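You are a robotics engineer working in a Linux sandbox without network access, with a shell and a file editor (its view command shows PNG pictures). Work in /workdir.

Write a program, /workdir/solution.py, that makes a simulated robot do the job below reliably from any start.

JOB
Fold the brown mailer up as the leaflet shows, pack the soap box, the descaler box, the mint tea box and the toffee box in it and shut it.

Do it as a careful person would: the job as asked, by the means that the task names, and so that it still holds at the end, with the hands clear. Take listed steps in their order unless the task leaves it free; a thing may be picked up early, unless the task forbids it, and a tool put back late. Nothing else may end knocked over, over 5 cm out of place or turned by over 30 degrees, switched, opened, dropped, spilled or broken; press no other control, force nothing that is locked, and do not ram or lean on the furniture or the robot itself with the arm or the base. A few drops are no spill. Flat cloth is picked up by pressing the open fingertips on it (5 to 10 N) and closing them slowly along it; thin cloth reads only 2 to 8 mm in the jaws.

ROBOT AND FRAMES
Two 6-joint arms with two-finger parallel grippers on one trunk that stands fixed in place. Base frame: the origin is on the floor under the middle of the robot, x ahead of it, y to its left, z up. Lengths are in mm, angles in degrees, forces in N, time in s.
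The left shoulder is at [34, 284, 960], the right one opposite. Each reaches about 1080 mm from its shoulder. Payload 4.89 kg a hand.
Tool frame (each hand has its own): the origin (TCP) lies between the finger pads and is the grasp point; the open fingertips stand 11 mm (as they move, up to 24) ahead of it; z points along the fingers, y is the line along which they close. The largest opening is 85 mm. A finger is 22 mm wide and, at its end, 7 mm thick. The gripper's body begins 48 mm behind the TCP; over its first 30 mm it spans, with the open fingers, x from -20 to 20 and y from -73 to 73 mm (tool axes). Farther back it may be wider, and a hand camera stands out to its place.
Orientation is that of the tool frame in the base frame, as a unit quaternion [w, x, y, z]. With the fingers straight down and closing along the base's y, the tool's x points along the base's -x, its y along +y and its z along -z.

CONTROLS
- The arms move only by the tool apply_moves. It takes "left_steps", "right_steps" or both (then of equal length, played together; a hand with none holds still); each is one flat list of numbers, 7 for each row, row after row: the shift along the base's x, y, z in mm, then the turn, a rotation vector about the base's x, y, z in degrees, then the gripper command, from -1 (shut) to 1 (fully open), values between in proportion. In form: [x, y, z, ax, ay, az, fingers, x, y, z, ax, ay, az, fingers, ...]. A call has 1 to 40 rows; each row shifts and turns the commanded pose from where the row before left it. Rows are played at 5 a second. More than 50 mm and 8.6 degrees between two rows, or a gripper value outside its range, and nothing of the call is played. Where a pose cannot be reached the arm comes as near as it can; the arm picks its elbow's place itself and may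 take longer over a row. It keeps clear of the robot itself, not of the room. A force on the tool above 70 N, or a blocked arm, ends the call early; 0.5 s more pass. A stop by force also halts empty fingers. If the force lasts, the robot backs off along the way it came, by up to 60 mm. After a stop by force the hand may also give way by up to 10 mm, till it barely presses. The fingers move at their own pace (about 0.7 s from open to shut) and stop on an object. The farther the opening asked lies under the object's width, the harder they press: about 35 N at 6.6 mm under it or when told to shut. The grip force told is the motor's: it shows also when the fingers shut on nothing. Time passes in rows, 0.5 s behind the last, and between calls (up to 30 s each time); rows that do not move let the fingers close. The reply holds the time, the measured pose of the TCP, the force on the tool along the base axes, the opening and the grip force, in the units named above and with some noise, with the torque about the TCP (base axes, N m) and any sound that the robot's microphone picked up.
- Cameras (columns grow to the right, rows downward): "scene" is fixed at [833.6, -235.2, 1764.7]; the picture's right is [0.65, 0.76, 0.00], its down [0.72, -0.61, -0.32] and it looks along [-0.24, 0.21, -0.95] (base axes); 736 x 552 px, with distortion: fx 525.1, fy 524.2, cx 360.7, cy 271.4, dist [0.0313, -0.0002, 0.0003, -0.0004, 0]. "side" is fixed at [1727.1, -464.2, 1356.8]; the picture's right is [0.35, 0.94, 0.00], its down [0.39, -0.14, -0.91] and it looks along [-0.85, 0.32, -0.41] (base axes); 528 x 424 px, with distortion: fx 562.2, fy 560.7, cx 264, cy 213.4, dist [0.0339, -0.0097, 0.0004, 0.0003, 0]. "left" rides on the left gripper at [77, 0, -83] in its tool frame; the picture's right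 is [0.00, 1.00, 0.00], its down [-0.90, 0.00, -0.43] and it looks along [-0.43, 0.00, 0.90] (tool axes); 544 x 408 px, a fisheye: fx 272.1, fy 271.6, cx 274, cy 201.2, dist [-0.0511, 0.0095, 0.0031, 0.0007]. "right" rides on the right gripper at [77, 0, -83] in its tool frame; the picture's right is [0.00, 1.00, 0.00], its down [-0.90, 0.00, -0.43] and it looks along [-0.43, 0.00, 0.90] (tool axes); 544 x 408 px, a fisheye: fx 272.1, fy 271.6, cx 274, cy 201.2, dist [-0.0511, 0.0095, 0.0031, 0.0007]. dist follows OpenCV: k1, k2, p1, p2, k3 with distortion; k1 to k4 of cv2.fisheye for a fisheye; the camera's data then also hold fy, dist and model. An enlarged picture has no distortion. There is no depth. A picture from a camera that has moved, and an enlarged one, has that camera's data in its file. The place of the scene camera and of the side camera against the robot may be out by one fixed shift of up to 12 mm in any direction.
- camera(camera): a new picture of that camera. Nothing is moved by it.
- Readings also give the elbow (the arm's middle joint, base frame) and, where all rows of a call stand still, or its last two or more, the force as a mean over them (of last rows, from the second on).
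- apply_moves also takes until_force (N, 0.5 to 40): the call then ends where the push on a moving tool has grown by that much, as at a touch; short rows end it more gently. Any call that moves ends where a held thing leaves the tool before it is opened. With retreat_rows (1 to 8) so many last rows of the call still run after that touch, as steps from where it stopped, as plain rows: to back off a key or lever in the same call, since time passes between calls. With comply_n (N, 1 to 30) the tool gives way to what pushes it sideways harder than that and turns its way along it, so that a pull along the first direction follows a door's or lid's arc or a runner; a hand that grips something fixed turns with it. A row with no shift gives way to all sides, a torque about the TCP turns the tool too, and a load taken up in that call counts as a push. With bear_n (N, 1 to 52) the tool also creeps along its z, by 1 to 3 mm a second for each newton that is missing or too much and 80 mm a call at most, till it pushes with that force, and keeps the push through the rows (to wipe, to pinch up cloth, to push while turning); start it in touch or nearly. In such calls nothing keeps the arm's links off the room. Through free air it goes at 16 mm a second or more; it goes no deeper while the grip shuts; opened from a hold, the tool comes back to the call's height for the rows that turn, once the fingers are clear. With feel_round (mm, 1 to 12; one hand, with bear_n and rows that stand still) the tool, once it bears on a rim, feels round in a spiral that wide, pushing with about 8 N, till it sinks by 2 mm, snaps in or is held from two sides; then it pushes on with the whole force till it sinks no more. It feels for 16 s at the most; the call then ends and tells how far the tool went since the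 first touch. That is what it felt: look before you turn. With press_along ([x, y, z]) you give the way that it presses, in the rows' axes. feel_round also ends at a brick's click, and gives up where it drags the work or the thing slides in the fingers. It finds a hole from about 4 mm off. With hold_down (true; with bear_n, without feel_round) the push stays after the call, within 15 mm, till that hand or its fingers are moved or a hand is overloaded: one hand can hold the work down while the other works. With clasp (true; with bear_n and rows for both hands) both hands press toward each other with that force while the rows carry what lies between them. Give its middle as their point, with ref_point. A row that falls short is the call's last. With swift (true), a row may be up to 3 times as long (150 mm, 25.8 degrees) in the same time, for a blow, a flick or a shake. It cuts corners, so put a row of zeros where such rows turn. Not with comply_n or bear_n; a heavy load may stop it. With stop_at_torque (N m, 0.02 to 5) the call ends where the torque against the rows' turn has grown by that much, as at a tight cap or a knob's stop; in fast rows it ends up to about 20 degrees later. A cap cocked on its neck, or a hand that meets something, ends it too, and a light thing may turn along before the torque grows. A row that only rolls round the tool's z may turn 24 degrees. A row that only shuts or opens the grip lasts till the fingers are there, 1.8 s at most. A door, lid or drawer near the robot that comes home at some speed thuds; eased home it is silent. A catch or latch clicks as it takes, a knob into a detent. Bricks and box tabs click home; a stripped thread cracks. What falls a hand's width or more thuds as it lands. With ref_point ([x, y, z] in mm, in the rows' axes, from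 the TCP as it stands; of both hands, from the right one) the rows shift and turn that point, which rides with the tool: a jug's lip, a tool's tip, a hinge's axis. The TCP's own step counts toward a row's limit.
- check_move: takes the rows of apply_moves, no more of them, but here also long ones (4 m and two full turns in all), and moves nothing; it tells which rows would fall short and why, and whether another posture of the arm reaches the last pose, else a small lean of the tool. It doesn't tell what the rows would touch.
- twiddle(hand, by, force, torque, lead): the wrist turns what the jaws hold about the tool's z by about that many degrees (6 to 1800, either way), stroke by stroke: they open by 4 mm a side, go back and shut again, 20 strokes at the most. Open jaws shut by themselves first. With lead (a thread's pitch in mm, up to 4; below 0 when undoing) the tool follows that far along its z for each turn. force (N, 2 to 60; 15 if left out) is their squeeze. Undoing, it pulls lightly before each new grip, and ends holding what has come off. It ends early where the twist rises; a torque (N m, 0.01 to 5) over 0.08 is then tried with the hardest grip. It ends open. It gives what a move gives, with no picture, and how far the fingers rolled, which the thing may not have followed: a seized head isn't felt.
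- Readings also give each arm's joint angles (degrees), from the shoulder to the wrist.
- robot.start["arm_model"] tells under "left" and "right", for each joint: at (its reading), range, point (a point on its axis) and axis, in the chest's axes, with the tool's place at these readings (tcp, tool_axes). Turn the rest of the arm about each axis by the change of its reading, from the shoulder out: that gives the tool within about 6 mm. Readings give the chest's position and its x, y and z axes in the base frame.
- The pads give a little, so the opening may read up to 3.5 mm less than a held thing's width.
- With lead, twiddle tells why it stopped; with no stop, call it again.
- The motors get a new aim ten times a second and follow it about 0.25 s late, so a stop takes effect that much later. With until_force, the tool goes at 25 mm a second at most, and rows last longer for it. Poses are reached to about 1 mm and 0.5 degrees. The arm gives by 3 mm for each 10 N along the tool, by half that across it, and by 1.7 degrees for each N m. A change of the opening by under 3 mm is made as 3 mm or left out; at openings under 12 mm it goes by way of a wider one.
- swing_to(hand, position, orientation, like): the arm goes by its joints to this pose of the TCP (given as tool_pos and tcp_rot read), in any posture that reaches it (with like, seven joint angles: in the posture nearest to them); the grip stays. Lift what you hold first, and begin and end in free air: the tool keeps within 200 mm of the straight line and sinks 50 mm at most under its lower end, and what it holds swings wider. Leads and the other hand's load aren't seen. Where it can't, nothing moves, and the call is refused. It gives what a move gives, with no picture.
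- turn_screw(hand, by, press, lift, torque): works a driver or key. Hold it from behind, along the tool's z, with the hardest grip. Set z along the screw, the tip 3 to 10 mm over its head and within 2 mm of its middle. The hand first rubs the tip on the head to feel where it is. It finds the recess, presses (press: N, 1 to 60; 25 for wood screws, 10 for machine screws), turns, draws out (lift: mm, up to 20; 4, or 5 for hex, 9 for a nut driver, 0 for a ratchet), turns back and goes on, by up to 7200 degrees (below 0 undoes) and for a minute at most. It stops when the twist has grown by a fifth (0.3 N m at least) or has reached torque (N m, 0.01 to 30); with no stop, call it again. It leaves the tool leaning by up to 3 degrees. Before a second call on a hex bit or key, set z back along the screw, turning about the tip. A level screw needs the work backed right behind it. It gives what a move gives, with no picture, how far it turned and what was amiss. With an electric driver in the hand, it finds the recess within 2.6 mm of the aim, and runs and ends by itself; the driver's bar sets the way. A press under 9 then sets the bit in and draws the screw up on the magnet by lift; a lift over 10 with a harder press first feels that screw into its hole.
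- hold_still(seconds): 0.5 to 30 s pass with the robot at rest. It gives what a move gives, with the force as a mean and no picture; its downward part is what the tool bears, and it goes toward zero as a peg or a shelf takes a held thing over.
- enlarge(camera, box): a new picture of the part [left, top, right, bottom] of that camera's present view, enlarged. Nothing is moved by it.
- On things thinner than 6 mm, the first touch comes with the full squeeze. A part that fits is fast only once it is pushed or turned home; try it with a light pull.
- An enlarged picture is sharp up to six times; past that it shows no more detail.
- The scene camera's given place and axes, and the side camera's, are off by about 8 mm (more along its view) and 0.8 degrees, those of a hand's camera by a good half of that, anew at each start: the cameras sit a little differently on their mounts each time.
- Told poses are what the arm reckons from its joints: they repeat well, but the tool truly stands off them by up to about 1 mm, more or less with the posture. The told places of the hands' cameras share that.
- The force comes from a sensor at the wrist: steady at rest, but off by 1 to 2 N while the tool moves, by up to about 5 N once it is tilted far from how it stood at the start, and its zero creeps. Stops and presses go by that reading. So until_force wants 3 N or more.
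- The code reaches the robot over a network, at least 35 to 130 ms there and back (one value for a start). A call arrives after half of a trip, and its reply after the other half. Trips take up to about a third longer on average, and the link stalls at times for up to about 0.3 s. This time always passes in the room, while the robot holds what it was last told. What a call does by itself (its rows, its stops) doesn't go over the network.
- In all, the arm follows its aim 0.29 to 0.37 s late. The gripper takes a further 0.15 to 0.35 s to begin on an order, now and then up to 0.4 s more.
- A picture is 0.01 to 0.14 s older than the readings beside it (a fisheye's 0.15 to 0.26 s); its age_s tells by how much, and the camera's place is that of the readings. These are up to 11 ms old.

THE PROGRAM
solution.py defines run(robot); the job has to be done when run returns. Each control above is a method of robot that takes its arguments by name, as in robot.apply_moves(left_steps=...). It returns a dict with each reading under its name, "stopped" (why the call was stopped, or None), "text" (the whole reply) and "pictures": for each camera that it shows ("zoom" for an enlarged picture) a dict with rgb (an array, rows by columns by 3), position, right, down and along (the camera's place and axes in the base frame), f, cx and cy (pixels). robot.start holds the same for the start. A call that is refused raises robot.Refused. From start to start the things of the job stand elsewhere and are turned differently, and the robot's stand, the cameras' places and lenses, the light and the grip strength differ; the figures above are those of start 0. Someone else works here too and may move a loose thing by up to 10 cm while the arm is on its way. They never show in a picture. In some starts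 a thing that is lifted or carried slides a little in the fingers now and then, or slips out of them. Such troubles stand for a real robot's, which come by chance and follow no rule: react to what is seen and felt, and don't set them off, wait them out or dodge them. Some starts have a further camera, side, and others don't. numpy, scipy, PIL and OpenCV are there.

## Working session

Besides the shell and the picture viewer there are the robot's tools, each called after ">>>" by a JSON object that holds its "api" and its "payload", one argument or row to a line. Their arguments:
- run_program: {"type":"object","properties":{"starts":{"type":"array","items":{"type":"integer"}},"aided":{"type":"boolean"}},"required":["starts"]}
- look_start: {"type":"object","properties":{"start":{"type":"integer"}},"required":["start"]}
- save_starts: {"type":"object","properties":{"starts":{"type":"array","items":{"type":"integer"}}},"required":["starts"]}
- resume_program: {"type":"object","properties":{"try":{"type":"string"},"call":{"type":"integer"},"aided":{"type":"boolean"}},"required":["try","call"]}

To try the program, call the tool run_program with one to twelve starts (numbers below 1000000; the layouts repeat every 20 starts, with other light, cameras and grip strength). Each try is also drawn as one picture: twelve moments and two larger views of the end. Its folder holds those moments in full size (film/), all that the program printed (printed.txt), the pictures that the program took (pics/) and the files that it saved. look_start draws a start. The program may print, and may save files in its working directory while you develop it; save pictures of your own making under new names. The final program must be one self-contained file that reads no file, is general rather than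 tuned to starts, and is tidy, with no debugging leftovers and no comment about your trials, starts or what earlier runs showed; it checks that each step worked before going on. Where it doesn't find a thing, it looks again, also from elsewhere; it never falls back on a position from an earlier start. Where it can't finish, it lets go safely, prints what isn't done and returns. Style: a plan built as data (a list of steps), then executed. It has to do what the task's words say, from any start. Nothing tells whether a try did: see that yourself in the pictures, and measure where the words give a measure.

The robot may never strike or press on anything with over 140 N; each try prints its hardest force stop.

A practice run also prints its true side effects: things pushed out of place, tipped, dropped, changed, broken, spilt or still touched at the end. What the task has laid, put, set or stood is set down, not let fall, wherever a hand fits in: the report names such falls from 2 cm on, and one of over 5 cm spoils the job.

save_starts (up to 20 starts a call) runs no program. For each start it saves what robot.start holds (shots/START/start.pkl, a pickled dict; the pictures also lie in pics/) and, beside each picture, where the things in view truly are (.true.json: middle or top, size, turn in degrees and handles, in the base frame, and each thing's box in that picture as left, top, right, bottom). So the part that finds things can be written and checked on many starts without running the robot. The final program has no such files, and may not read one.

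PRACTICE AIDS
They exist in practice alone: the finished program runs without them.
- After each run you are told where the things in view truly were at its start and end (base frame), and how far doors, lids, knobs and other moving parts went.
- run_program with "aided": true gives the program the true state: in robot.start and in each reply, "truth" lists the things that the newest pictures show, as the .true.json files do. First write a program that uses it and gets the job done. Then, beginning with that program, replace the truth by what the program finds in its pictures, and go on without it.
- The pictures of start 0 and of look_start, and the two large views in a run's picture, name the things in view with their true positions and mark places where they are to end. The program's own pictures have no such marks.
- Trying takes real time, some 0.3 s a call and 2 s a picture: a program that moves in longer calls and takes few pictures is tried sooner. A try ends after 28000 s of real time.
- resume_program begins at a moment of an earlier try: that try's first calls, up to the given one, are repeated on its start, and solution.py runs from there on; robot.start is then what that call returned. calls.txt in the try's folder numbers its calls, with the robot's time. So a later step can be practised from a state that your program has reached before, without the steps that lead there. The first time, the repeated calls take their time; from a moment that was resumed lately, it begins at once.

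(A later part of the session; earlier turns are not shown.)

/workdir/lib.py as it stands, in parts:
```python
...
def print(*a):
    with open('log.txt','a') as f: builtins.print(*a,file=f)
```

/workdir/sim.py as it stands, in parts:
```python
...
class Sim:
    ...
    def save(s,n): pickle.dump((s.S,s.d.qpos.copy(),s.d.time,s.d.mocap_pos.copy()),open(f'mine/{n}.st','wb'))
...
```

```bash
cd /workdir; cut -c1-260 runs/014*/log.txt
```

```text
#8 t131 at (547 -158 741 -25 0) L(-9 3 30) R(7 -1 3) rlw=2 lfe=-9 rfe=-9 fw=82 bw=76 lid=3
#9 t138 over (548 -158 741 -25 0) L(-8 3 30) R(1 -2 0) rbe=159 bw=67
#11 t142 rest (548 -159 741 -24 0) L(-7 3 30) R(0 -0 -0) rbe=88
#12 t146 at (548 -159 741 -24 0) L(-7 3 29) R(-0 -0 -0)
#13 t152 over (548 -159 741 -24 0) L(-7 2 29) R(0 1 -0) rfe=164 fw=79
#15 t155 rest (548 -159 741 -24 0) L(-6 2 29) R(-0 -1 0) rfe=90
#21 t168 at (549 -158 741 -25 0) L(-6 -2 1) R(-5 -3 29)
#22 t175 over (549 -158 741 -25 0) L(-0 -1 -1) R(-5 -3 29) lbe=155 bw=66
#24 t180 rest (549 -158 741 -25 0) L(0 -1 -2) R(-4 -2 29) lbe=86
#25 t183 at (549 -158 741 -25 0) L(-0 -0 -0) R(-4 -2 29)
#26 t189 over (549 -158 741 -25 0) L(-1 0 -1) R(-3 -2 28) lfe=163 fw=77
#28 t192 rest (549 -158 741 -25 0) L(-0 -1 -1) R(-3 -2 28) lfe=90
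#33 t198 edge 0.1 0.2 (549 -158 741 -25 0) L(-1 0 -1) R(-4 -2 31)
#34 t200 loaded (549 -158 741 -25 0) L(-10 2 6) R(-3 -2 31)
#35 t202 prised (549 -158 741 -25 0) L(-4 -0 0) R(-3 -2 31) liw=6 lwt=6 low=8
#36 t203 prised (549 -159 741 -25 0) L(0 0 -1) R(-4 -2 31) liw=0 lwt=0 low=0
#37 t205 prised (549 -159 741 -25 0) L(-0 1 -0) R(-3 -2 31)
#38 t206 rest (549 -159 741 -25 0) L(-0 0 -0) R(-3 -2 31)
#40 t212 up (549 -159 741 -25 0) L(-0 -0 -1) R(-3 -2 31)
#41 t215 rest (549 -159 741 -25 0) L(-1 -0 -0) R(-3 -2 31)
#47 t232 up (550 -159 741 -25 0) L(-8 3 30) R(0 0 0) riw=6 rwt=7 row=87
#48 t235 rest (550 -159 741 -25 0) L(-7 3 30) R(-1 0 -0) riw=1 rwt=1
#51 t239 up (550 -159 741 -25 0) L(-7 3 30) R(0 0 -1) riw=3 rwt=4
#52 t241 roll (550 -159 741 -25 0) L(-7 3 30) R(2 -1 -0) rbe=98 riw=8 rwt=9 rfe=106 row=93
#53 t242 roll (550 -159 741 -25 0) L(-7 3 30) R(1 -0 3) rbe=103 riw=13 rwt=26 rfe=116 row=94
#54 t244 roll (550 -159 741 -25 0) L(-6 3 30) R(0 0 4) rbe=112 rwt=51 rfe=124 row=96 fw=76
#55 t245 roll (550 -159 741 -25 0) L(-6 3 30) R(-1 -0 5) riw=52 rwt=40 rfe=125 fw=74
#56 t247 roll (550 -159 741 -25 0) L(-5 3 29) R(-2 2 11) rbe=88 riw=81 rwt=24 rfe=97 row=87 fw=69
#57 t248 roll (550 -159 741 -25 0) L(-4 3 29) R(1 2 10) riw=89 rwt=17 row=88
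#58 t249 roll (550 -159 741 -25 0) L(-5 3 29) R(2 0 11) rbe=92 riw=76 rwt=27 rfe=92 row=90
#59 t250 roll (550 -159 741 -25 0) L(-5 3 29) R(1 1 9) rbe=88 riw=81 rwt=29 rfe=90 row=88
#60 t252 pinch (550 -159 741 -25 0) L(-4 2 29) R(-6 2 12) riw=83
#63 t261 rest (550 -160 741 -25 0) L(-5 2 29) R(-1 -0 -1) riw=50 rwt=23 row=54
#70 t275 up (549 -159 741 -25 0) L(-0 0 -0) R(-7 -4 29) row=52
#71 t277 roll (549 -159 741 -25 0) L(-1 0 -1) R(-7 -3 30)
#72 t278 roll (549 -159 741 -25 0) L(-0 0 -0) R(-7 -3 29)
#73 t280 roll (550 -159 741 -25 0) L(-0 0 -0) R(-7 -3 29)
#74 t281 roll (550 -159 741 -25 0) L(-0 1 -0) R(-7 -3 29)
#75 t282 roll (550 -159 741 -25 0) L(-0 1 -0) R(-7 -3 29)
#76 t284 roll (550 -159 741 -25 0) L(-0 1 0) R(-6 -3 29)
#77 t285 roll (550 -159 741 -25 0) L(-0 1 -0) R(-6 -3 29)
#78 t287 roll (550 -159 741 -25 0) L(-0 1 -0) R(-6 -3 29)
#79 t289 pinch (550 -159 741 -25 0) L(1 -1 0) R(-6 -3 29) lfe=89
#81 t291 rest (550 -159 741 -25 0) L(-1 1 -1) R(-6 -3 29)
```

```bash
cd /workdir && ls -la && wc -l *.py
```

```text
total 152
drwxr-xr-x  7 agent agent  4096 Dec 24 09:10 .
drwxr-xr-x 22 root  root   4096 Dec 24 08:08 ..
-rw-r--r--  1 agent agent  2479 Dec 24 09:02 body.py
-rw-r--r--  1 agent agent  6912 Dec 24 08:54 core.py
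-rw-r--r--  1 agent agent  2194 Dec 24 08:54 dev.py
-rw-r--r--  1 agent agent   161 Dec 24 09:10 exp.py
-rw-r--r--  1 agent agent   357 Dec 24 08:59 exp_fold.py
-rw-r--r--  1 agent agent 10458 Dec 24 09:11 fold.py
-rw-r--r--  1 agent agent  1308 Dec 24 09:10 k1.py
-rw-r--r--  1 agent agent  1833 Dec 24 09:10 kin.py
-rw-r--r--  1 agent agent  3913 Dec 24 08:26 lib.py
drwxr-xr-x  2 agent agent  4096 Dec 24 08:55 mine
drwxr-xr-x  2 agent agent  4096 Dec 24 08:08 pics
-rw-r--r--  1 agent agent   443 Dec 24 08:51 r1.py
drwxr-xr-x 23 agent agent  4096 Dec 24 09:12 runs
drwxr-xr-x 22 agent agent  4096 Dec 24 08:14 shots
-rw-r--r--  1 agent agent 18939 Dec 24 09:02 sim.py
-rw-r--r--  1 agent agent 22204 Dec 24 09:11 solution.py
drwxr-xr-x  3 agent agent  4096 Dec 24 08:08 start0
-rw-r--r--  1 agent agent   251 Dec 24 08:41 t0.py
-rw-r--r--  1 agent agent  1517 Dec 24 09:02 t1.py
-rw-r--r--  1 agent agent   281 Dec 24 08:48 t2.py
-rw-r--r--  1 agent agent   156 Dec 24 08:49 t3.py
-rw-r--r--  1 agent agent  1356 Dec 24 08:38 util.py
   48 body.py
  179 core.py
   38 dev.py
    2 exp.py
    5 exp_fold.py
  222 fold.py
   18 k1.py
   24 kin.py
   75 lib.py
    6 r1.py
  227 sim.py
  489 solution.py
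    3 t0.py
   27 t1.py
    6 t2.py
    5 t3.py
   29 util.py
 1403 total
```

```bash
cd /workdir && cat core.py body.py
```

```text
import re

import numpy as np
import cv2
from scipy.spatial.transform import Rotation

HANDS = ('left', 'right')


def sin(a):
    return np.sin(np.radians(a))


def cos(a):
    return np.cos(np.radians(a))


def unit(v):
    v = np.asarray(v, float)
    return v / np.linalg.norm(v)


def wrap(a, span=360):
    return (a + span / 2) % span - span / 2


def turn(vector):
    """Rotation matrix of a rotation vector in degrees."""
    return cv2.Rodrigues(np.radians(np.asarray(vector, float)))[0]


def about_z(a):
    return np.array([[cos(a), -sin(a), 0], [sin(a), cos(a), 0], [0, 0, 1]])


class Failed(Exception):
    """A step did not do what it should."""


class Frame:
    """A level frame: its origin in the base frame and its turn about z."""

    def __init__(self, origin=(0, 0, 0), yaw=0):
        self.origin, self.yaw = np.array(origin, float), float(yaw)
        self.axes = about_z(yaw)

    def out(self, points):
        return np.asarray(points, float) @ self.axes.T + self.origin

    def into(self, points):
        return (np.asarray(points, float) - self.origin) @ self.axes

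    def pose_out(self, p):
        return np.r_[self.out(p[:3]), p[3] + self.yaw, self.axes[:2, :2] @ p[4:6], p[6]]

    def pose_into(self, p):
        return np.r_[self.into(p[:3]), p[3] - self.yaw, p[4:6] @ self.axes[:2, :2], p[6]]


# A hand's pose is seven numbers: the point midway between the fingertips' ends, the azimuth of the
# hand camera, the lean of the hand away from upright (a level vector, in degrees) and the opening.

def to(x=None, y=None, z=None, az=None, lean=(None, None), jaws=None):
    """A waypoint; what is left out stays as it was."""
    return np.array([x, y, z, az, *lean, jaws], float)


def finger_reach(opening):
    """How far the fingertips stand ahead of the TCP."""
    return np.sqrt(57.5 ** 2 - (opening / 2 - 5.6) ** 2) - 33.1


def tool_axes(pose):
    return turn([-pose[5], pose[4], 0]) @ about_z(pose[3]) @ np.diag([1., -1., -1.])


def tcp_of(pose):
    return pose[:3] - tool_axes(pose)[:, 2] * finger_reach(pose[6])


def row_between(a, b):
    swing = Rotation.from_matrix(tool_axes(b) @ tool_axes(a).T).as_rotvec(degrees=True)
    return np.round([*(tcp_of(b) - tcp_of(a)), *swing, b[6] / 42.5 - 1], 4).tolist()


class Arms:
    """Moves the hands through waypoints given in a frame of the caller's choice."""

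    def __init__(self, robot):
        self.robot, self.reading = robot, robot.start
        self.frame = Frame()
        self.aim = {}
        for hand in HANDS:
            opening = robot.start[hand + '_gripper_width']
            self.aim[hand] = np.r_[0, 0, 0, 180, 0, 0, 0 if opening < 4 else min(opening, 85)]
            self.aim[hand] = self.measured(hand)

    def tool(self, hand):
        w, x, y, z = self.reading[hand + '_tcp_rot']
        return np.array(self.reading[hand + '_tool_pos'], float), Rotation.from_quat([x, y, z, w]).as_matrix()

    def measured(self, hand):
        (tcp, axes), aim = self.tool(hand), self.aim[hand]
        level = np.hypot(*axes[:2, 2]) + 1e-12
        lean = -axes[:2, 2] / level * np.degrees(np.arctan2(level, -axes[2, 2]))
        camera = turn([lean[1], -lean[0], 0]) @ axes[:, 0]
        azimuth = aim[3] + wrap(np.degrees(np.arctan2(camera[1], camera[0])) - aim[3])
        return np.r_[tcp + axes[:, 2] * finger_reach(aim[6]), azimuth, lean, aim[6]]

    def pose(self, hand):
        return self.frame.pose_into(self.aim[hand])

    def tip(self, hand):
        return self.frame.into(self.measured(hand)[:3])

    def force(self, hand):
        return np.array(self.reading[hand + '_force']) @ self.frame.axes

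    def opening(self, hand):
        return self.reading[hand + '_gripper_width']

    def call(self, control, **arguments):
        self.reading = getattr(self.robot, control)(**arguments)
        return self.reading

    def move(self, ways, pace=45, rest=0, **options):
        """Plays the hands' waypoints side by side. Returns False if the robot stopped at a touch."""
        paths = {hand: [self.aim[hand]] for hand in ways}
        for i in range(max(map(len, ways.values()))):
            ends, count = {}, 1
            for hand, way in ways.items():
                a, wish = paths[hand][-1], way[i] if i < len(way) else to()
                b = ends[hand] = self.frame.pose_out(np.where(np.isnan(wish), self.frame.pose_into(a), wish))
                swing = np.hypot(b[3] - a[3], np.linalg.norm(b[4:6] - a[4:6]))
                count = max(count, np.linalg.norm(tcp_of(b) - tcp_of(a)) / pace, swing / 7)
            for hand, path in paths.items():
                path += list(np.linspace(path[-1], ends[hand], int(np.ceil(count)) + 1)[1:])
        return self.play({hand: path[1:] + path[-1:] * rest for hand, path in paths.items()}, **options)

    def play(self, paths, **options):
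        done, total = 0, min(map(len, paths.values()))
        while done < total:
            parts = {hand: [self.aim[hand]] + path[done:done + 40] for hand, path in paths.items()}
            steps = {hand + '_steps': [number for a, b in zip(part, part[1:]) for number in row_between(a, b)]
                     for hand, part in parts.items()}
            stopped = self.call('apply_moves', **steps, **options)['stopped']
            row = re.search(r'row (\d+)', stopped or '')
            played = min(int(row[1]) if row else 40, total - done)
            for hand, part in parts.items():
                self.aim[hand] = part[played]
                if stopped or 'bear_n' in options or np.linalg.norm(self.force(hand)) < 2:
                    self.aim[hand] = self.measured(hand)
            if stopped and 'left the tool' in stopped:
                self.move({hand: [self.frame.pose_into(part[played])] for hand, part in parts.items()})
            elif stopped and 'until_force' in options and 'limit' not in stopped:
                return False
            elif stopped:
                raise Failed('the arm was stopped: %s' % stopped)
            done += played
        return True

    def go(self, hand, *way, **options):
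        return self.move({hand: way}, **options)

    def shift(self, hand, x=0, y=0, z=0, **options):
        return self.go(hand, to(*self.pose(hand)[:3] + (x, y, z)), **options)

    def jaws(self, hand, opening):
        """Opens or shuts the fingers with the hand at rest."""
        pose = self.pose(hand)
        tip = pose[:3] + tool_axes(pose)[:, 2] * (finger_reach(opening) - finger_reach(pose[6]))
        self.go(hand, to(*tip, jaws=opening))

    def feel(self, hand, x=0, y=0, z=0, force=3, pace=3):
        """Moves until the hand touches something; gives the fingertip's place then, else None."""
        return None if self.shift(hand, x, y, z, pace=pace, until_force=force) else self.tip(hand)

    def bear(self, hand, force):
        self.go(hand, to(), rest=5, bear_n=force, press_along=[0, 0, -1], hold_down=True)


# ---------------------------------------------------------------- the shape of the arms

UPPER_ARM, FOREARM, WRIST_OFFSET = 425, 392, 134


def balls(a, b, radius, count):
    return np.c_[np.linspace(a, b, count), np.full(count, radius)]


class Body:
    """One arm in its elbow-up posture, as a chain of balls."""

    def __init__(self, start, hand):
        self.foot = np.array(start['arm_model'][hand]['point'][0]) + start['chest position']
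        self.side = np.sign(self.foot[1])

    def shape(self, pose):
        """The balls (x, y, z, radius) of the arm and of the hand, and how far the pose is within reach (mm)."""
        axes, tcp = tool_axes(pose), tcp_of(pose)
        x, y, z = axes.T
        wrist = tcp - 242 * z
        span = wrist - self.foot
        pan = np.arctan2(span[1], span[0]) + self.side * np.arcsin(min(1, WRIST_OFFSET / np.hypot(*span[:2])))
        ahead, left = np.array([np.cos(pan), np.sin(pan), 0]), np.array([-np.sin(pan), np.cos(pan), 0])
        inward, neck = -self.side * left, unit(np.cross(z, left))
        knee = wrist - 100 * neck
        chord = knee - WRIST_OFFSET * inward - self.foot
        length = np.linalg.norm(chord)
        along = min(UPPER_ARM, (UPPER_ARM ** 2 - FOREARM ** 2 + length ** 2) / (2 * length))
        elbow = self.foot + (along * chord + np.sqrt(UPPER_ARM ** 2 - along ** 2) * np.cross(chord, left)) / length
        roll = np.degrees(np.arccos(np.clip(-x @ neck, -1, 1)))
        arm = np.vstack([balls(self.foot + 138 * inward, elbow + 138 * inward, 52, 9),
                         balls(elbow + 27 * inward, elbow + 147 * inward, 56, 4),
                         balls(elbow + 7 * inward, knee - 127 * inward, 40, 12),
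                         balls(knee - 147 * inward, knee, 41, 5), balls(knee - 10 * neck, wrist + 10 * neck, 41, 4),
                         balls(wrist - 20 * z, tcp - 125 * z, 40, 5)])
        spread, tip = (pose[6] / 2 + 3) * y, pose[:3] - 10 * z
        hand = np.vstack([balls(tcp - 100 * z - 38 * x, tcp - 100 * z + 82 * x, 22, 5),
                          balls(tcp - 62 * z - 54 * y, tcp - 62 * z + 54 * y, 20, 5),
                          balls(tip - spread, tcp - 62 * z - 54 * y, 13, 4),
                          balls(tip + spread, tcp - 62 * z + 54 * y, 13, 4)])
        return arm, hand, min(UPPER_ARM + FOREARM - length, 2 * (174 - roll))


def gap_between(a, b):
    return (np.linalg.norm(a[:, None, :3] - b[:, :3], axis=2) - a[:, 3:] - b[:, 3]).min()
```

```bash
cd /workdir && cat fold.py dev.py exp.py exp_fold.py
```

```text
# ---------------------------------------------------------------- folding

HAND_OF = {-1: 'left', 1: 'right'}
NAME_OF = HAND_OF
HALF = 1.5


def rectangle(x0, x1, y0, y1):
    return [(x0, y0), (x1, y0), (x1, y1), (x0, y1)]


def cutting_pattern():
    """Each panel of the flat mailer: its parent, a point of its crease, the way out from the crease, its outline."""
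    ear = [(94.8, 62), (145, 62), (148.8, 66), (148.8, 101.5), (124, 115), (94.8, 117.3)]
    wing = [(87.2, 122.7), (95, 124), (105, 129), (114, 137), (122, 146), (130, 157), (138.4, 171),
            (138.4, 209.5), (87.2, 227.5)]
    tuck = [(82.3, 234.7), (82.3, 266), (80.5, 275), (75.5, 283), (68, 288), (59, 289.7)]
    panels = {
        'base': (None, (0, 0), (0, 1), rectangle(-98.1, 98.1, -59, 59)),
        'front wall': ('base', (0, -59), (0, -1), rectangle(-94.8, 94.8, -119.1, -59)),
        'back wall': ('base', (0, 59), (0, 1), rectangle(-94.8, 94.8, 59, 120)),
        'lid': ('back wall', (0, 120), (0, 1), rectangle(-87.2, 87.2, 120, 234.7)),
        'tuck flap': ('lid', (0, 234.7), (0, 1), tuck + [(-x, y) for x, y in tuck[::-1]])}
    for s, side in NAME_OF.items():
        for name, parent, crease, outline in (
                ('front ear', 'front wall', 94.8, [(x, -y) for x, y in ear]),
                ('back ear', 'back wall', 94.8, ear),
                ('lid wing', 'lid', 87.2, wing),
                ('outer wall', 'base', 98.1, rectangle(98.1, 159.2, -60.3, 60.3)),
                ('wall top', side + ' outer wall', 159.2, rectangle(159.2, 166, -56, 56)),
                ('inner wall', side + ' wall top', 166, [(166, -55.7), (223.8, -53), (223.8, 53), (166, 55.7)])):
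            panels[side + ' ' + name] = (parent, (s * crease, 0), (s, 0), [(s * x, y) for x, y in outline])
    return panels


PANELS = cutting_pattern()


def placing(panel, folds):
    """Rotation and shift that take a panel from the flat pattern to its place at these crease angles."""
    parent, crease, out, _ = PANELS[panel]
    if parent is None:
        return np.eye(3), np.array([0, 0, HALF])
    axes, shift = placing(parent, folds)
    bend, pivot = turn(np.array([out[1], -out[0], 0]) * folds.get(panel, 0)), np.array([*crease, 0])
    return axes @ bend, shift + axes @ (pivot - bend @ pivot)


def behind(panel, folds, x, y, az, lean, gap=0):
    """The pose at which the shut fingertips touch a panel's outer face at the pattern's point x, y."""
    axes, shift = placing(panel, folds)
    tool = tool_axes(to(az=az, lean=lean))
    push = axes[:, 2] @ tool
    corner = np.array([11, 7, 0]) * np.tanh(5 * push)
    depth = max(11 * abs(push[0]) + 7 * abs(push[1]), 7.5 * abs(push[0]) + 13 * abs(push[1]) - 6.5 * push[2])
    point = shift + axes @ [x, y, -HALF - gap - depth + corner @ push]
    return to(*point - tool @ corner, az, lean, 0)


def hold(job, hand, x, y, az, lean, jaws=0, force=30, above=80):
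    arms = job.arms
    arms.go(hand, to(x, y, above, az, lean, jaws), to(z=18))
    if arms.feel(hand, z=-22, force=5, pace=5) is None:
        raise Failed('no card under the holding hand')
    arms.bear(hand, force)


def prise(job, hand, edge, out, hinge_out, reach, az, half, preload, angle):
    """Lifts the free edge of a flat panel off the table by rubbing up along it."""
    arms, edge, out, hinge_out = job.arms, np.array(edge, float), unit(out), np.array(hinge_out)
    arms.go(hand, to(*edge + out * (half + 8), 40, az, -2 * out, 0), to(z=7))
    table = arms.feel(hand, z=-14)
    if table is None:
        raise Failed('no table beside the edge')
    arms.shift(hand, z=0.6)
    touch = arms.feel(hand, *-14 * out, pace=2.5)
    if touch is None:
        raise Failed('no edge')
    job.note('edge', table[2], (touch[:2] - edge) @ out - half)
    low = table[2] - 1.2
    start = touch[:2] - out * preload
    arms.go(hand, to(z=low), to(*start), pace=2)
    job.note('loaded')
    arc = [to(*start + out * preload * .45 * min(1, a / 12) - hinge_out * reach * (1 - cos(a)), low + reach * sin(a)) for a in np.linspace(0, angle, 16)[1:]]
    for k in range(0, 15, 5):
        arms.go(hand, *arc[k:k + 5], pace=10)
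        job.note('prised')
    arms.shift(hand, *(15 + reach * (1 - cos(angle))) * hinge_out)


def drag(job, x, y, yaw):
    arms = job.arms
    job.locate()
    here = arms.frame
    hold(job, 'right', 0, 25, 200 - (here.yaw + yaw) / 2, (0, 0), 85, 18, above=100)
    goal = here.pose_into(Frame([x, y, 740], yaw).pose_out(arms.pose('right')))
    arms.go('right', goal, pace=6, bear_n=18, press_along=[0, 0, -1])
    job.note('dragged', *arms.tip('right') - goal[:3])
    arms.shift('right', z=100)
    job.locate()


def front_wall(job):
    arms = job.arms
    arms.go('right', to(30, -150, 60, 270, (0, -30), 0))
    hold(job, 'left', -10, 35, 180, (-12, 20))
    job.locate()
    over = lambda a, r=48: behind('front wall', {'front wall': a}, 30, -59 - r, 270, (0, np.interp(a, (40, 120), (-30, -12))))
    arms.go('right', to(30, -150, 60, 270, (0, -30), 0), to(z=-14), to(y=-122))
    arms.go('right', *[over(a, 53) for a in (10, 30, 50)], *[over(a) for a in (70, 90, 110, 125, 138, 150)], pace=10, rest=20)
    job.note('over')
    arms.go('right', over(125), over(100), over(75), over(60), pace=15)
    arms.go('right', to(z=100))
    job.note('rest')


def back_wall(job):
    arms = job.arms
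    arms.go('left', to(z=90), to(-30, 5, 90, 180, (-28, -8)))
    arms.go('right', to(160, -20, 110, 270, (5, 0)), to(140, 200, 80))
    hold(job, 'left', 28, 5, 180, (-28, -8))
    job.locate()
    prise(job, 'right', (104, 221.6), (.33, .94), (0, 1), 162.6, 340.6, 7, 3.5, 45)
    job.note('rest')
    arms.go('right', to(200, 230, 150, 300, (0, 0)))
    arms.go('left', to(z=60), to(-190, 0, az=135, lean=(-17, 17), jaws=60))
    hold(job, 'left', -190, 0, 135, (-17, 17), jaws=60, above=50)
    job.locate()
    edge = lambda a: to(0, 59 + 11 + 229 * cos(a), 229 * sin(a) - 22, 270, (0, 0))
    over = lambda a, r, x, lean, az=270, gap=0: behind('back wall', {'back wall': a}, x, 59 + r, az, (0, lean), gap)
    arms.go('right', to(110, 305, az=270), to(0, 303), to(z=25))
    job.note('under')
    arms.go('right', *map(edge, range(12, 90, 8)), *[over(a, 207, 0, 0) for a in range(96, 130, 8)], pace=35, rest=5)
    job.note('up')
    arms.go('right', *[over(a, 207, 0, 0) for a in range(120, 95, -10)], *map(edge, range(90, 49, -10)))
    arms.go('right', to(0, 200, 100, 360, (0, 10)), to(0, 175, 30, lean=(0, 25)))
    job.note('rest')
    push = lambda a: over(a, 50, 0, np.interp(a, (100, 150), (25, 10)), 360)
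    arms.go('right', to(y=115, z=42), *map(push, (90, 110, 125, 138, 150)), pace=10, rest=20)
    job.note('over')
    arms.go('right', *map(push, (125, 100, 75)), to(y=130), pace=15)
    arms.go('right', to(200, 130, 60, lean=(5, 10)))
    arms.go('left', to(z=90))
    job.note('rest')


def hold_base(job, s):
    """The hand of side s presses the base down."""
    hold(job, HAND_OF[s], 32 * s, 0, 270 + 65 * s, (18 * s, -6), above=125)


def ears(job, s):
    arms, hand = job.arms, HAND_OF[s]
    arms.go(hand, to(z=90), to(190 * s, 0, 90, 270 + 90 * s, (15 * s, 0), 0))
    arms.go(HAND_OF[-s], to(z=90), to(-190 * s, -4, 90, 270 - 65 * s, (-17 * s, -6), 0))
    hold_base(job, -s)
    job.locate()
    for wall, t, table in (('back', 1, ((0, 90, 30, 0), (30, 90, 27, -8), (60, 70, 24, -12), (90, 40, 17, -16), (130, 0, 8, -20), (165, 0, 10, -24))),
                           ('front', -1, ((0, 0, 10, -14), (40, 0, 14, -8), (90, 0, 14, 0), (130, 0, 10, 3), (165, 0, 10, 3)))):
        ear = '%s %s ear' % (NAME_OF[s], wall)

        def push(a, gap=0):
            _, az, lx, ly = [np.interp(a, [r[0] for r in table], k) for k in zip(*table)]
            return behind(ear, {wall + ' wall': 82, ear: a}, s * (94.8 + np.interp(a, (0, 90), (47, 38))), t * (59 + 12), 270 + s * az, (s * lx, ly), gap)
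        first = push(-18, 8)
        arms.go(hand, to(180 * s, None, 40, first[3], first[4:6]), to(y=first[1]), first)
        job.note('at')
        arms.go(hand, *[push(a) for a in (0, 20, 40, 60, 80, 100, 120, 140, 155, 165)], pace=15, rest=10)
        job.note('over')
        arms.go(hand, push(140), push(115), push(90), push(65), pace=20)
        arms.go(hand, to(170 * s, 0))
        job.note('rest')


def under_edge(hinge, out, reach, angle, lean, half, az=270, overlap=20):
    """The pose at which the free edge of a panel raised by this angle lies against the shut fingers' side."""
    far = reach * cos(angle) - overlap * sin(lean) + half * cos(lean)
    return to(*np.add(hinge, np.multiply(out, far)), reach * sin(angle) - overlap * cos(lean) - half * sin(lean),
              az, np.multiply(out, lean), 0)


def outer_wall(job, s, held=False):
    arms, hand, wall = job.arms, HAND_OF[s], NAME_OF[s] + ' outer wall'
    if not held:
        arms.go(hand, to(z=110), to(250 * s, 0, 110, 270, (0, 0), 0))
        hold_base(job, -s)
    job.locate()
    y = -4 if s < 0 else -31
    reach = 125 if s < 0 else 128
    edge = lambda a: under_edge((98.1 * s, y), (s, 0), reach, a, np.interp(a, (15, 60), (10 if s < 0 else 32, 0)), 13)
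    if s < 0:
        prise(job, hand, (223.8 * s, 0), (s, 0), (s, 0), 125.7, 270, 7, 3.5, 45)
        job.note('rest')
    first = 13 if s < 0 else -5
    arms.go(hand, edge(first) + (8 * s, 0, 50, 0, 0, 0, 0), edge(first) + (8 * s, 0, 0, 0, 0, 0, 0))
    arms.go(hand, *map(edge, np.linspace(first, 93, 12)), pace=25, rest=5)
    job.note('up')
    arms.go(hand, *map(edge, (80, 65, 50, 35)), to(z=130))
    job.note('rest')


def roll(job, s, held=False):
    arms, hand, wall = job.arms, HAND_OF[s], NAME_OF[s] + ' outer wall'
    if not held:
        arms.go(hand, to(z=130), to(230 * s, 0, 130, 270, (0, 0), 0))
        hold_base(job, -s)
    job.locate()
    # x is the place of the inner finger's pad
    at = lambda x, z, w, lean=0: to(s * (x + w / 2 * cos(lean)), -3, z - w / 2 * sin(lean), 270, (s * lean, -5), w)
    arms.go(hand, at(222, 130, 0), at(222, 45, 0))
    arms.go(hand, at(200, 68, 0), at(174, 88, 0), at(143, 100, 0), at(111, 104, 0), pace=20)
    job.note('up')
    for p in (at(90, 100, 20, 5), at(75, 90, 40), at(64, 75, 50), at(58, 60, 50), at(58, 48, 46), at(65, 38, 38), at(75, 30, 27), at(83, 26, 18)):
        arms.go(hand, p, pace=8)
        job.note('roll')
    arms.go(hand, to(s * 94.7, z=24, jaws=0), rest=5)
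    job.note('pinch')
    arms.jaws(hand, 30)
    arms.go(hand, to(z=100))
    job.note('rest')

import builtins, traceback
def log(*a):
    with open('log.txt','a') as f: builtins.print(*a,file=f)
class Count:
    def __init__(s,r): s._r=r;s.n=0;s.T={};s.start=r.start;s.Refused=r.Refused;s.sounds=[];s.see(r.start)
    def see(s,r):
        for t in r.get('truth') or []: s.T[t['name'].replace('brown mailer ','')]=t
        for k in r:
            if 'sound' in k or 'heard' in k: s.sounds.append(str(r[k]))
    def __getattr__(s,k):
        def f(**kw):
            s.n+=1;r=getattr(s._r,k)(**kw);s.see(r)
            if 'short' in r['text'] and k!='check_move': log('  SHORT',s.n,[l for l in r['text'].split('\n') if 'short' in l][0][:200])
            return r
        return f
class DevJob:
    def __init__(j,robot):
        j.r=Count(robot);j.arms=Arms(j.r);j.prev={};j.cams={}
        for c in('side','scene'):
            try: j.cams[c]=robot.start['pictures'].get(c) or j.r.camera(camera=c)['pictures'][c]
            except robot.Refused: pass
        j.locate()
    def locate(j):
        m=j.r.T['brown mailer'];j.arms.frame=Frame([*m['centre'][:2],740],m['yaw'])
    def zoom(j,cam='scene',P=(0,0,50),half=200):
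        if cam not in j.cams: cam='scene'
        c=j.cams[cam];d=j.arms.frame.out(P)-c['position'];z=d@c['along']
        u=c['f']*(d@c['right'])/z+c['cx'];v=c['f']*(d@c['down'])/z+c['cy'];r=c['f']*half/z;H,W=c['rgb'].shape[:2]
        return j.r.enlarge(camera=cam,box=[max(0,int(u-r)),max(0,int(v-.75*r)),min(W,int(u+r)),min(H,int(v+.75*r))])
    def note(j,tag,*a):
        f=lambda v,p='%.0f':'('+' '.join(p%x for x in v)+')';T=j.r.T;m=T.get('brown mailer');now={k:t['now'] for k,t in T.items() if 'now' in t}
        log('#%d t%.0f'%(j.r.n,j.arms.reading['clock']),tag,*['%.1f'%x for x in a],f([*m['centre'],m['yaw'],m['tilt']]) if m else '',*[h[0].upper()+f(j.arms.force(h)) for h in HANDS],
            *['%s=%d'%(''.join(w[0] for w in k.split()) if ' ' in k else k,v) for k,v in now.items() if abs(v-j.prev.get(k,0))>=1],*j.r.sounds);j.prev=now;j.r.sounds.clear()
def run(robot):
    j=DevJob(robot)
    try: exp(j)
    except Exception as e: log('FAILED',repr(e)[:300],[(f.name,f.lineno) for f in traceback.extract_tb(e.__traceback__)]);j.note('fail')
def exp(j):
    ears(j,1);ears(j,-1);j.zoom('side');outer_wall(j,-1,True);outer_wall(j,1);j.zoom('side');roll(j,1,True);j.zoom('side');roll(j,-1);j.zoom('side')
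def exp(j):
    a=j.arms;edge=-240 if a.frame.origin[0]<640 else -258
    a.go('left',a.frame.pose_into(to(380,120,1050,180,(0,0),0)))
    drag(j,545,edge+88,-25);drag(j,545,edge+88,-25)
    front_wall(j);j.zoom();back_wall(j);j.zoom();ears(j,1);ears(j,-1);j.zoom();outer_wall(j,-1,True);outer_wall(j,1);j.zoom();roll(j,1,True);j.zoom();roll(j,-1);j.zoom()
```

```bash
cd /workdir && cat runs/013_start0/log.txt; cat runs/014_start0/log.txt; ls runs/014_start0 runs/014_start0/pics
```

```text
#5 t12 dragged 3.7 1.4 -4.2 (560 -143 741 -21 0) L(-0 -0 -1) R(6 4 20)
#10 t20 dragged 2.6 2.8 -0.9 (550 -150 741 -23 0) L(-0 -0 -0) R(2 5 18)
#18 t42 over (550 -150 741 -23 0) L(-6 1 29) R(-0 -9 6) fw=145 rfe=-24 lfe=-24
#20 t46 rest (550 -150 741 -23 0) L(-6 1 29) R(0 -0 -0) fw=82 rfe=-9 lfe=-9
#30 t65 edge -0.1 -1.9 (551 -150 741 -23 0) L(-6 2 30) R(-0 -2 3)
#31 t66 loaded (551 -150 741 -23 0) L(-6 2 30) R(4 10 4)
#32 t68 prised (551 -151 741 -23 0) L(-6 2 30) R(3 6 -1) lid=7 bw=8 rlw=5
#33 t70 prised (551 -151 741 -23 0) L(-6 2 30) R(2 5 0) lid=13 bw=19 rlw=6
#34 t72 prised (551 -151 741 -23 0) L(-6 1 30) R(2 6 1) lid=14 bw=33
#35 t74 rest (551 -151 741 -23 0) L(-4 2 30) R(-0 1 0) bw=7 rlw=1
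#41 t88 under (551 -151 742 -23 0) L(-4 -0 31) R(0 0 -0) lid=-1
#42 t93 up (547 -158 741 -25 0) L(-4 -2 30) R(-0 1 1) tf=3 lid=12
#44 t101 rest (547 -158 742 -25 0) L(-4 -2 30) R(-1 0 -0) tf=1 lid=3 bw=55
#46 t111 over (547 -158 741 -25 0) L(-2 -4 30) R(-1 4 5) lbe=-5 bw=138 rbe=-5
#50 t118 rest (547 -158 742 -25 0) L(-1 -2 -2) R(-1 0 -0) lbe=0 bw=77 rbe=0
  SHORT 57 right hand out of reach, approached as far as the arm can: row 6 (row 6: the arm would meet the other arm; short by 23.0 mm and 0.0 degrees)
FAILED Failed('the arm was stopped: stopped in row 7 (left hand): the arm was blocked (hand on the other arm); the commanded pose is now the measured one') [('run', 486), ('exp', 492), ('ears', 395), ('go', 163), ('move', 138), ('play', 158)]
#57 t134 fail (547 -158 741 -25 0) L(-4 0 16) R(-0 -1 -1)
#8 t131 at (547 -158 741 -25 0) L(-9 3 30) R(7 -1 3) rlw=2 lfe=-9 rfe=-9 fw=82 bw=76 lid=3
#9 t138 over (548 -158 741 -25 0) L(-8 3 30) R(1 -2 0) rbe=159 bw=67
#11 t142 rest (548 -159 741 -24 0) L(-7 3 30) R(0 -0 -0) rbe=88
#12 t146 at (548 -159 741 -24 0) L(-7 3 29) R(-0 -0 -0)
#13 t152 over (548 -159 741 -24 0) L(-7 2 29) R(0 1 -0) rfe=164 fw=79
#15 t155 rest (548 -159 741 -24 0) L(-6 2 29) R(-0 -1 0) rfe=90
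#21 t168 at (549 -158 741 -25 0) L(-6 -2 1) R(-5 -3 29)
#22 t175 over (549 -158 741 -25 0) L(-0 -1 -1) R(-5 -3 29) lbe=155 bw=66
#24 t180 rest (549 -158 741 -25 0) L(0 -1 -2) R(-4 -2 29) lbe=86
#25 t183 at (549 -158 741 -25 0) L(-0 -0 -0) R(-4 -2 29)
#26 t189 over (549 -158 741 -25 0) L(-1 0 -1) R(-3 -2 28) lfe=163 fw=77
#28 t192 rest (549 -158 741 -25 0) L(-0 -1 -1) R(-3 -2 28) lfe=90
#33 t198 edge 0.1 0.2 (549 -158 741 -25 0) L(-1 0 -1) R(-4 -2 31)
#34 t200 loaded (549 -158 741 -25 0) L(-10 2 6) R(-3 -2 31)
#35 t202 prised (549 -158 741 -25 0) L(-4 -0 0) R(-3 -2 31) liw=6 lwt=6 low=8
#36 t203 prised (549 -159 741 -25 0) L(0 0 -1) R(-4 -2 31) liw=0 lwt=0 low=0
#37 t205 prised (549 -159 741 -25 0) L(-0 1 -0) R(-3 -2 31)
#38 t206 rest (549 -159 741 -25 0) L(-0 0 -0) R(-3 -2 31)
#40 t212 up (549 -159 741 -25 0) L(-0 -0 -1) R(-3 -2 31)
#41 t215 rest (549 -159 741 -25 0) L(-1 -0 -0) R(-3 -2 31)
#47 t232 up (550 -159 741 -25 0) L(-8 3 30) R(0 0 0) riw=6 rwt=7 row=87
#48 t235 rest (550 -159 741 -25 0) L(-7 3 30) R(-1 0 -0) riw=1 rwt=1
#51 t239 up (550 -159 741 -25 0) L(-7 3 30) R(0 0 -1) riw=3 rwt=4
#52 t241 roll (550 -159 741 -25 0) L(-7 3 30) R(2 -1 -0) rbe=98 riw=8 rwt=9 rfe=106 row=93
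#53 t242 roll (550 -159 741 -25 0) L(-7 3 30) R(1 -0 3) rbe=103 riw=13 rwt=26 rfe=116 row=94
#54 t244 roll (550 -159 741 -25 0) L(-6 3 30) R(0 0 4) rbe=112 rwt=51 rfe=124 row=96 fw=76
#55 t245 roll (550 -159 741 -25 0) L(-6 3 30) R(-1 -0 5) riw=52 rwt=40 rfe=125 fw=74
#56 t247 roll (550 -159 741 -25 0) L(-5 3 29) R(-2 2 11) rbe=88 riw=81 rwt=24 rfe=97 row=87 fw=69
#57 t248 roll (550 -159 741 -25 0) L(-4 3 29) R(1 2 10) riw=89 rwt=17 row=88
#58 t249 roll (550 -159 741 -25 0) L(-5 3 29) R(2 0 11) rbe=92 riw=76 rwt=27 rfe=92 row=90
#59 t250 roll (550 -159 741 -25 0) L(-5 3 29) R(1 1 9) rbe=88 riw=81 rwt=29 rfe=90 row=88
#60 t252 pinch (550 -159 741 -25 0) L(-4 2 29) R(-6 2 12) riw=83
#63 t261 rest (550 -160 741 -25 0) L(-5 2 29) R(-1 -0 -1) riw=50 rwt=23 row=54
#70 t275 up (549 -159 741 -25 0) L(-0 0 -0) R(-7 -4 29) row=52
#71 t277 roll (549 -159 741 -25 0) L(-1 0 -1) R(-7 -3 30)
#72 t278 roll (549 -159 741 -25 0) L(-0 0 -0) R(-7 -3 29)
#73 t280 roll (550 -159 741 -25 0) L(-0 0 -0) R(-7 -3 29)
#74 t281 roll (550 -159 741 -25 0) L(-0 1 -0) R(-7 -3 29)
#75 t282 roll (550 -159 741 -25 0) L(-0 1 -0) R(-7 -3 29)
#76 t284 roll (550 -159 741 -25 0) L(-0 1 0) R(-6 -3 29)
#77 t285 roll (550 -159 741 -25 0) L(-0 1 -0) R(-6 -3 29)
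#78 t287 roll (550 -159 741 -25 0) L(-0 1 -0) R(-6 -3 29)
#79 t289 pinch (550 -159 741 -25 0) L(1 -1 0) R(-6 -3 29) lfe=89
#81 t291 rest (550 -159 741 -25 0) L(-1 1 -1) R(-6 -3 29)
runs/014_start0:
calls.txt
film
film.png
log.txt
pics
printed.txt
solution.py

runs/014_start0/pics:
069_side.json
069_side.png
070_scene.json
070_scene.png
104_zoom.json
104_zoom.png
127_zoom.json
127_zoom.png
144_zoom.json
144_zoom.png
164_zoom.json
164_zoom.png
```

```bash
cd /workdir && python -c "
from PIL import Image
ims=[Image.open(f'runs/014_start0/pics/{n}_zoom.png') for n in (104,127,144,164)]
print([i.size for i in ims])
W,H=ims[0].size
m=Image.new('RGB',(2*W,2*H))
for k,i in enumerate(ims): m.paste(i,((k%2)*W,(k//2)*H))
m=m.resize((1200,int(1200*H/W)));m.save('mine/m14.png')"
```

```text
[(528, 425), (528, 425), (528, 425), (528, 425)]
```

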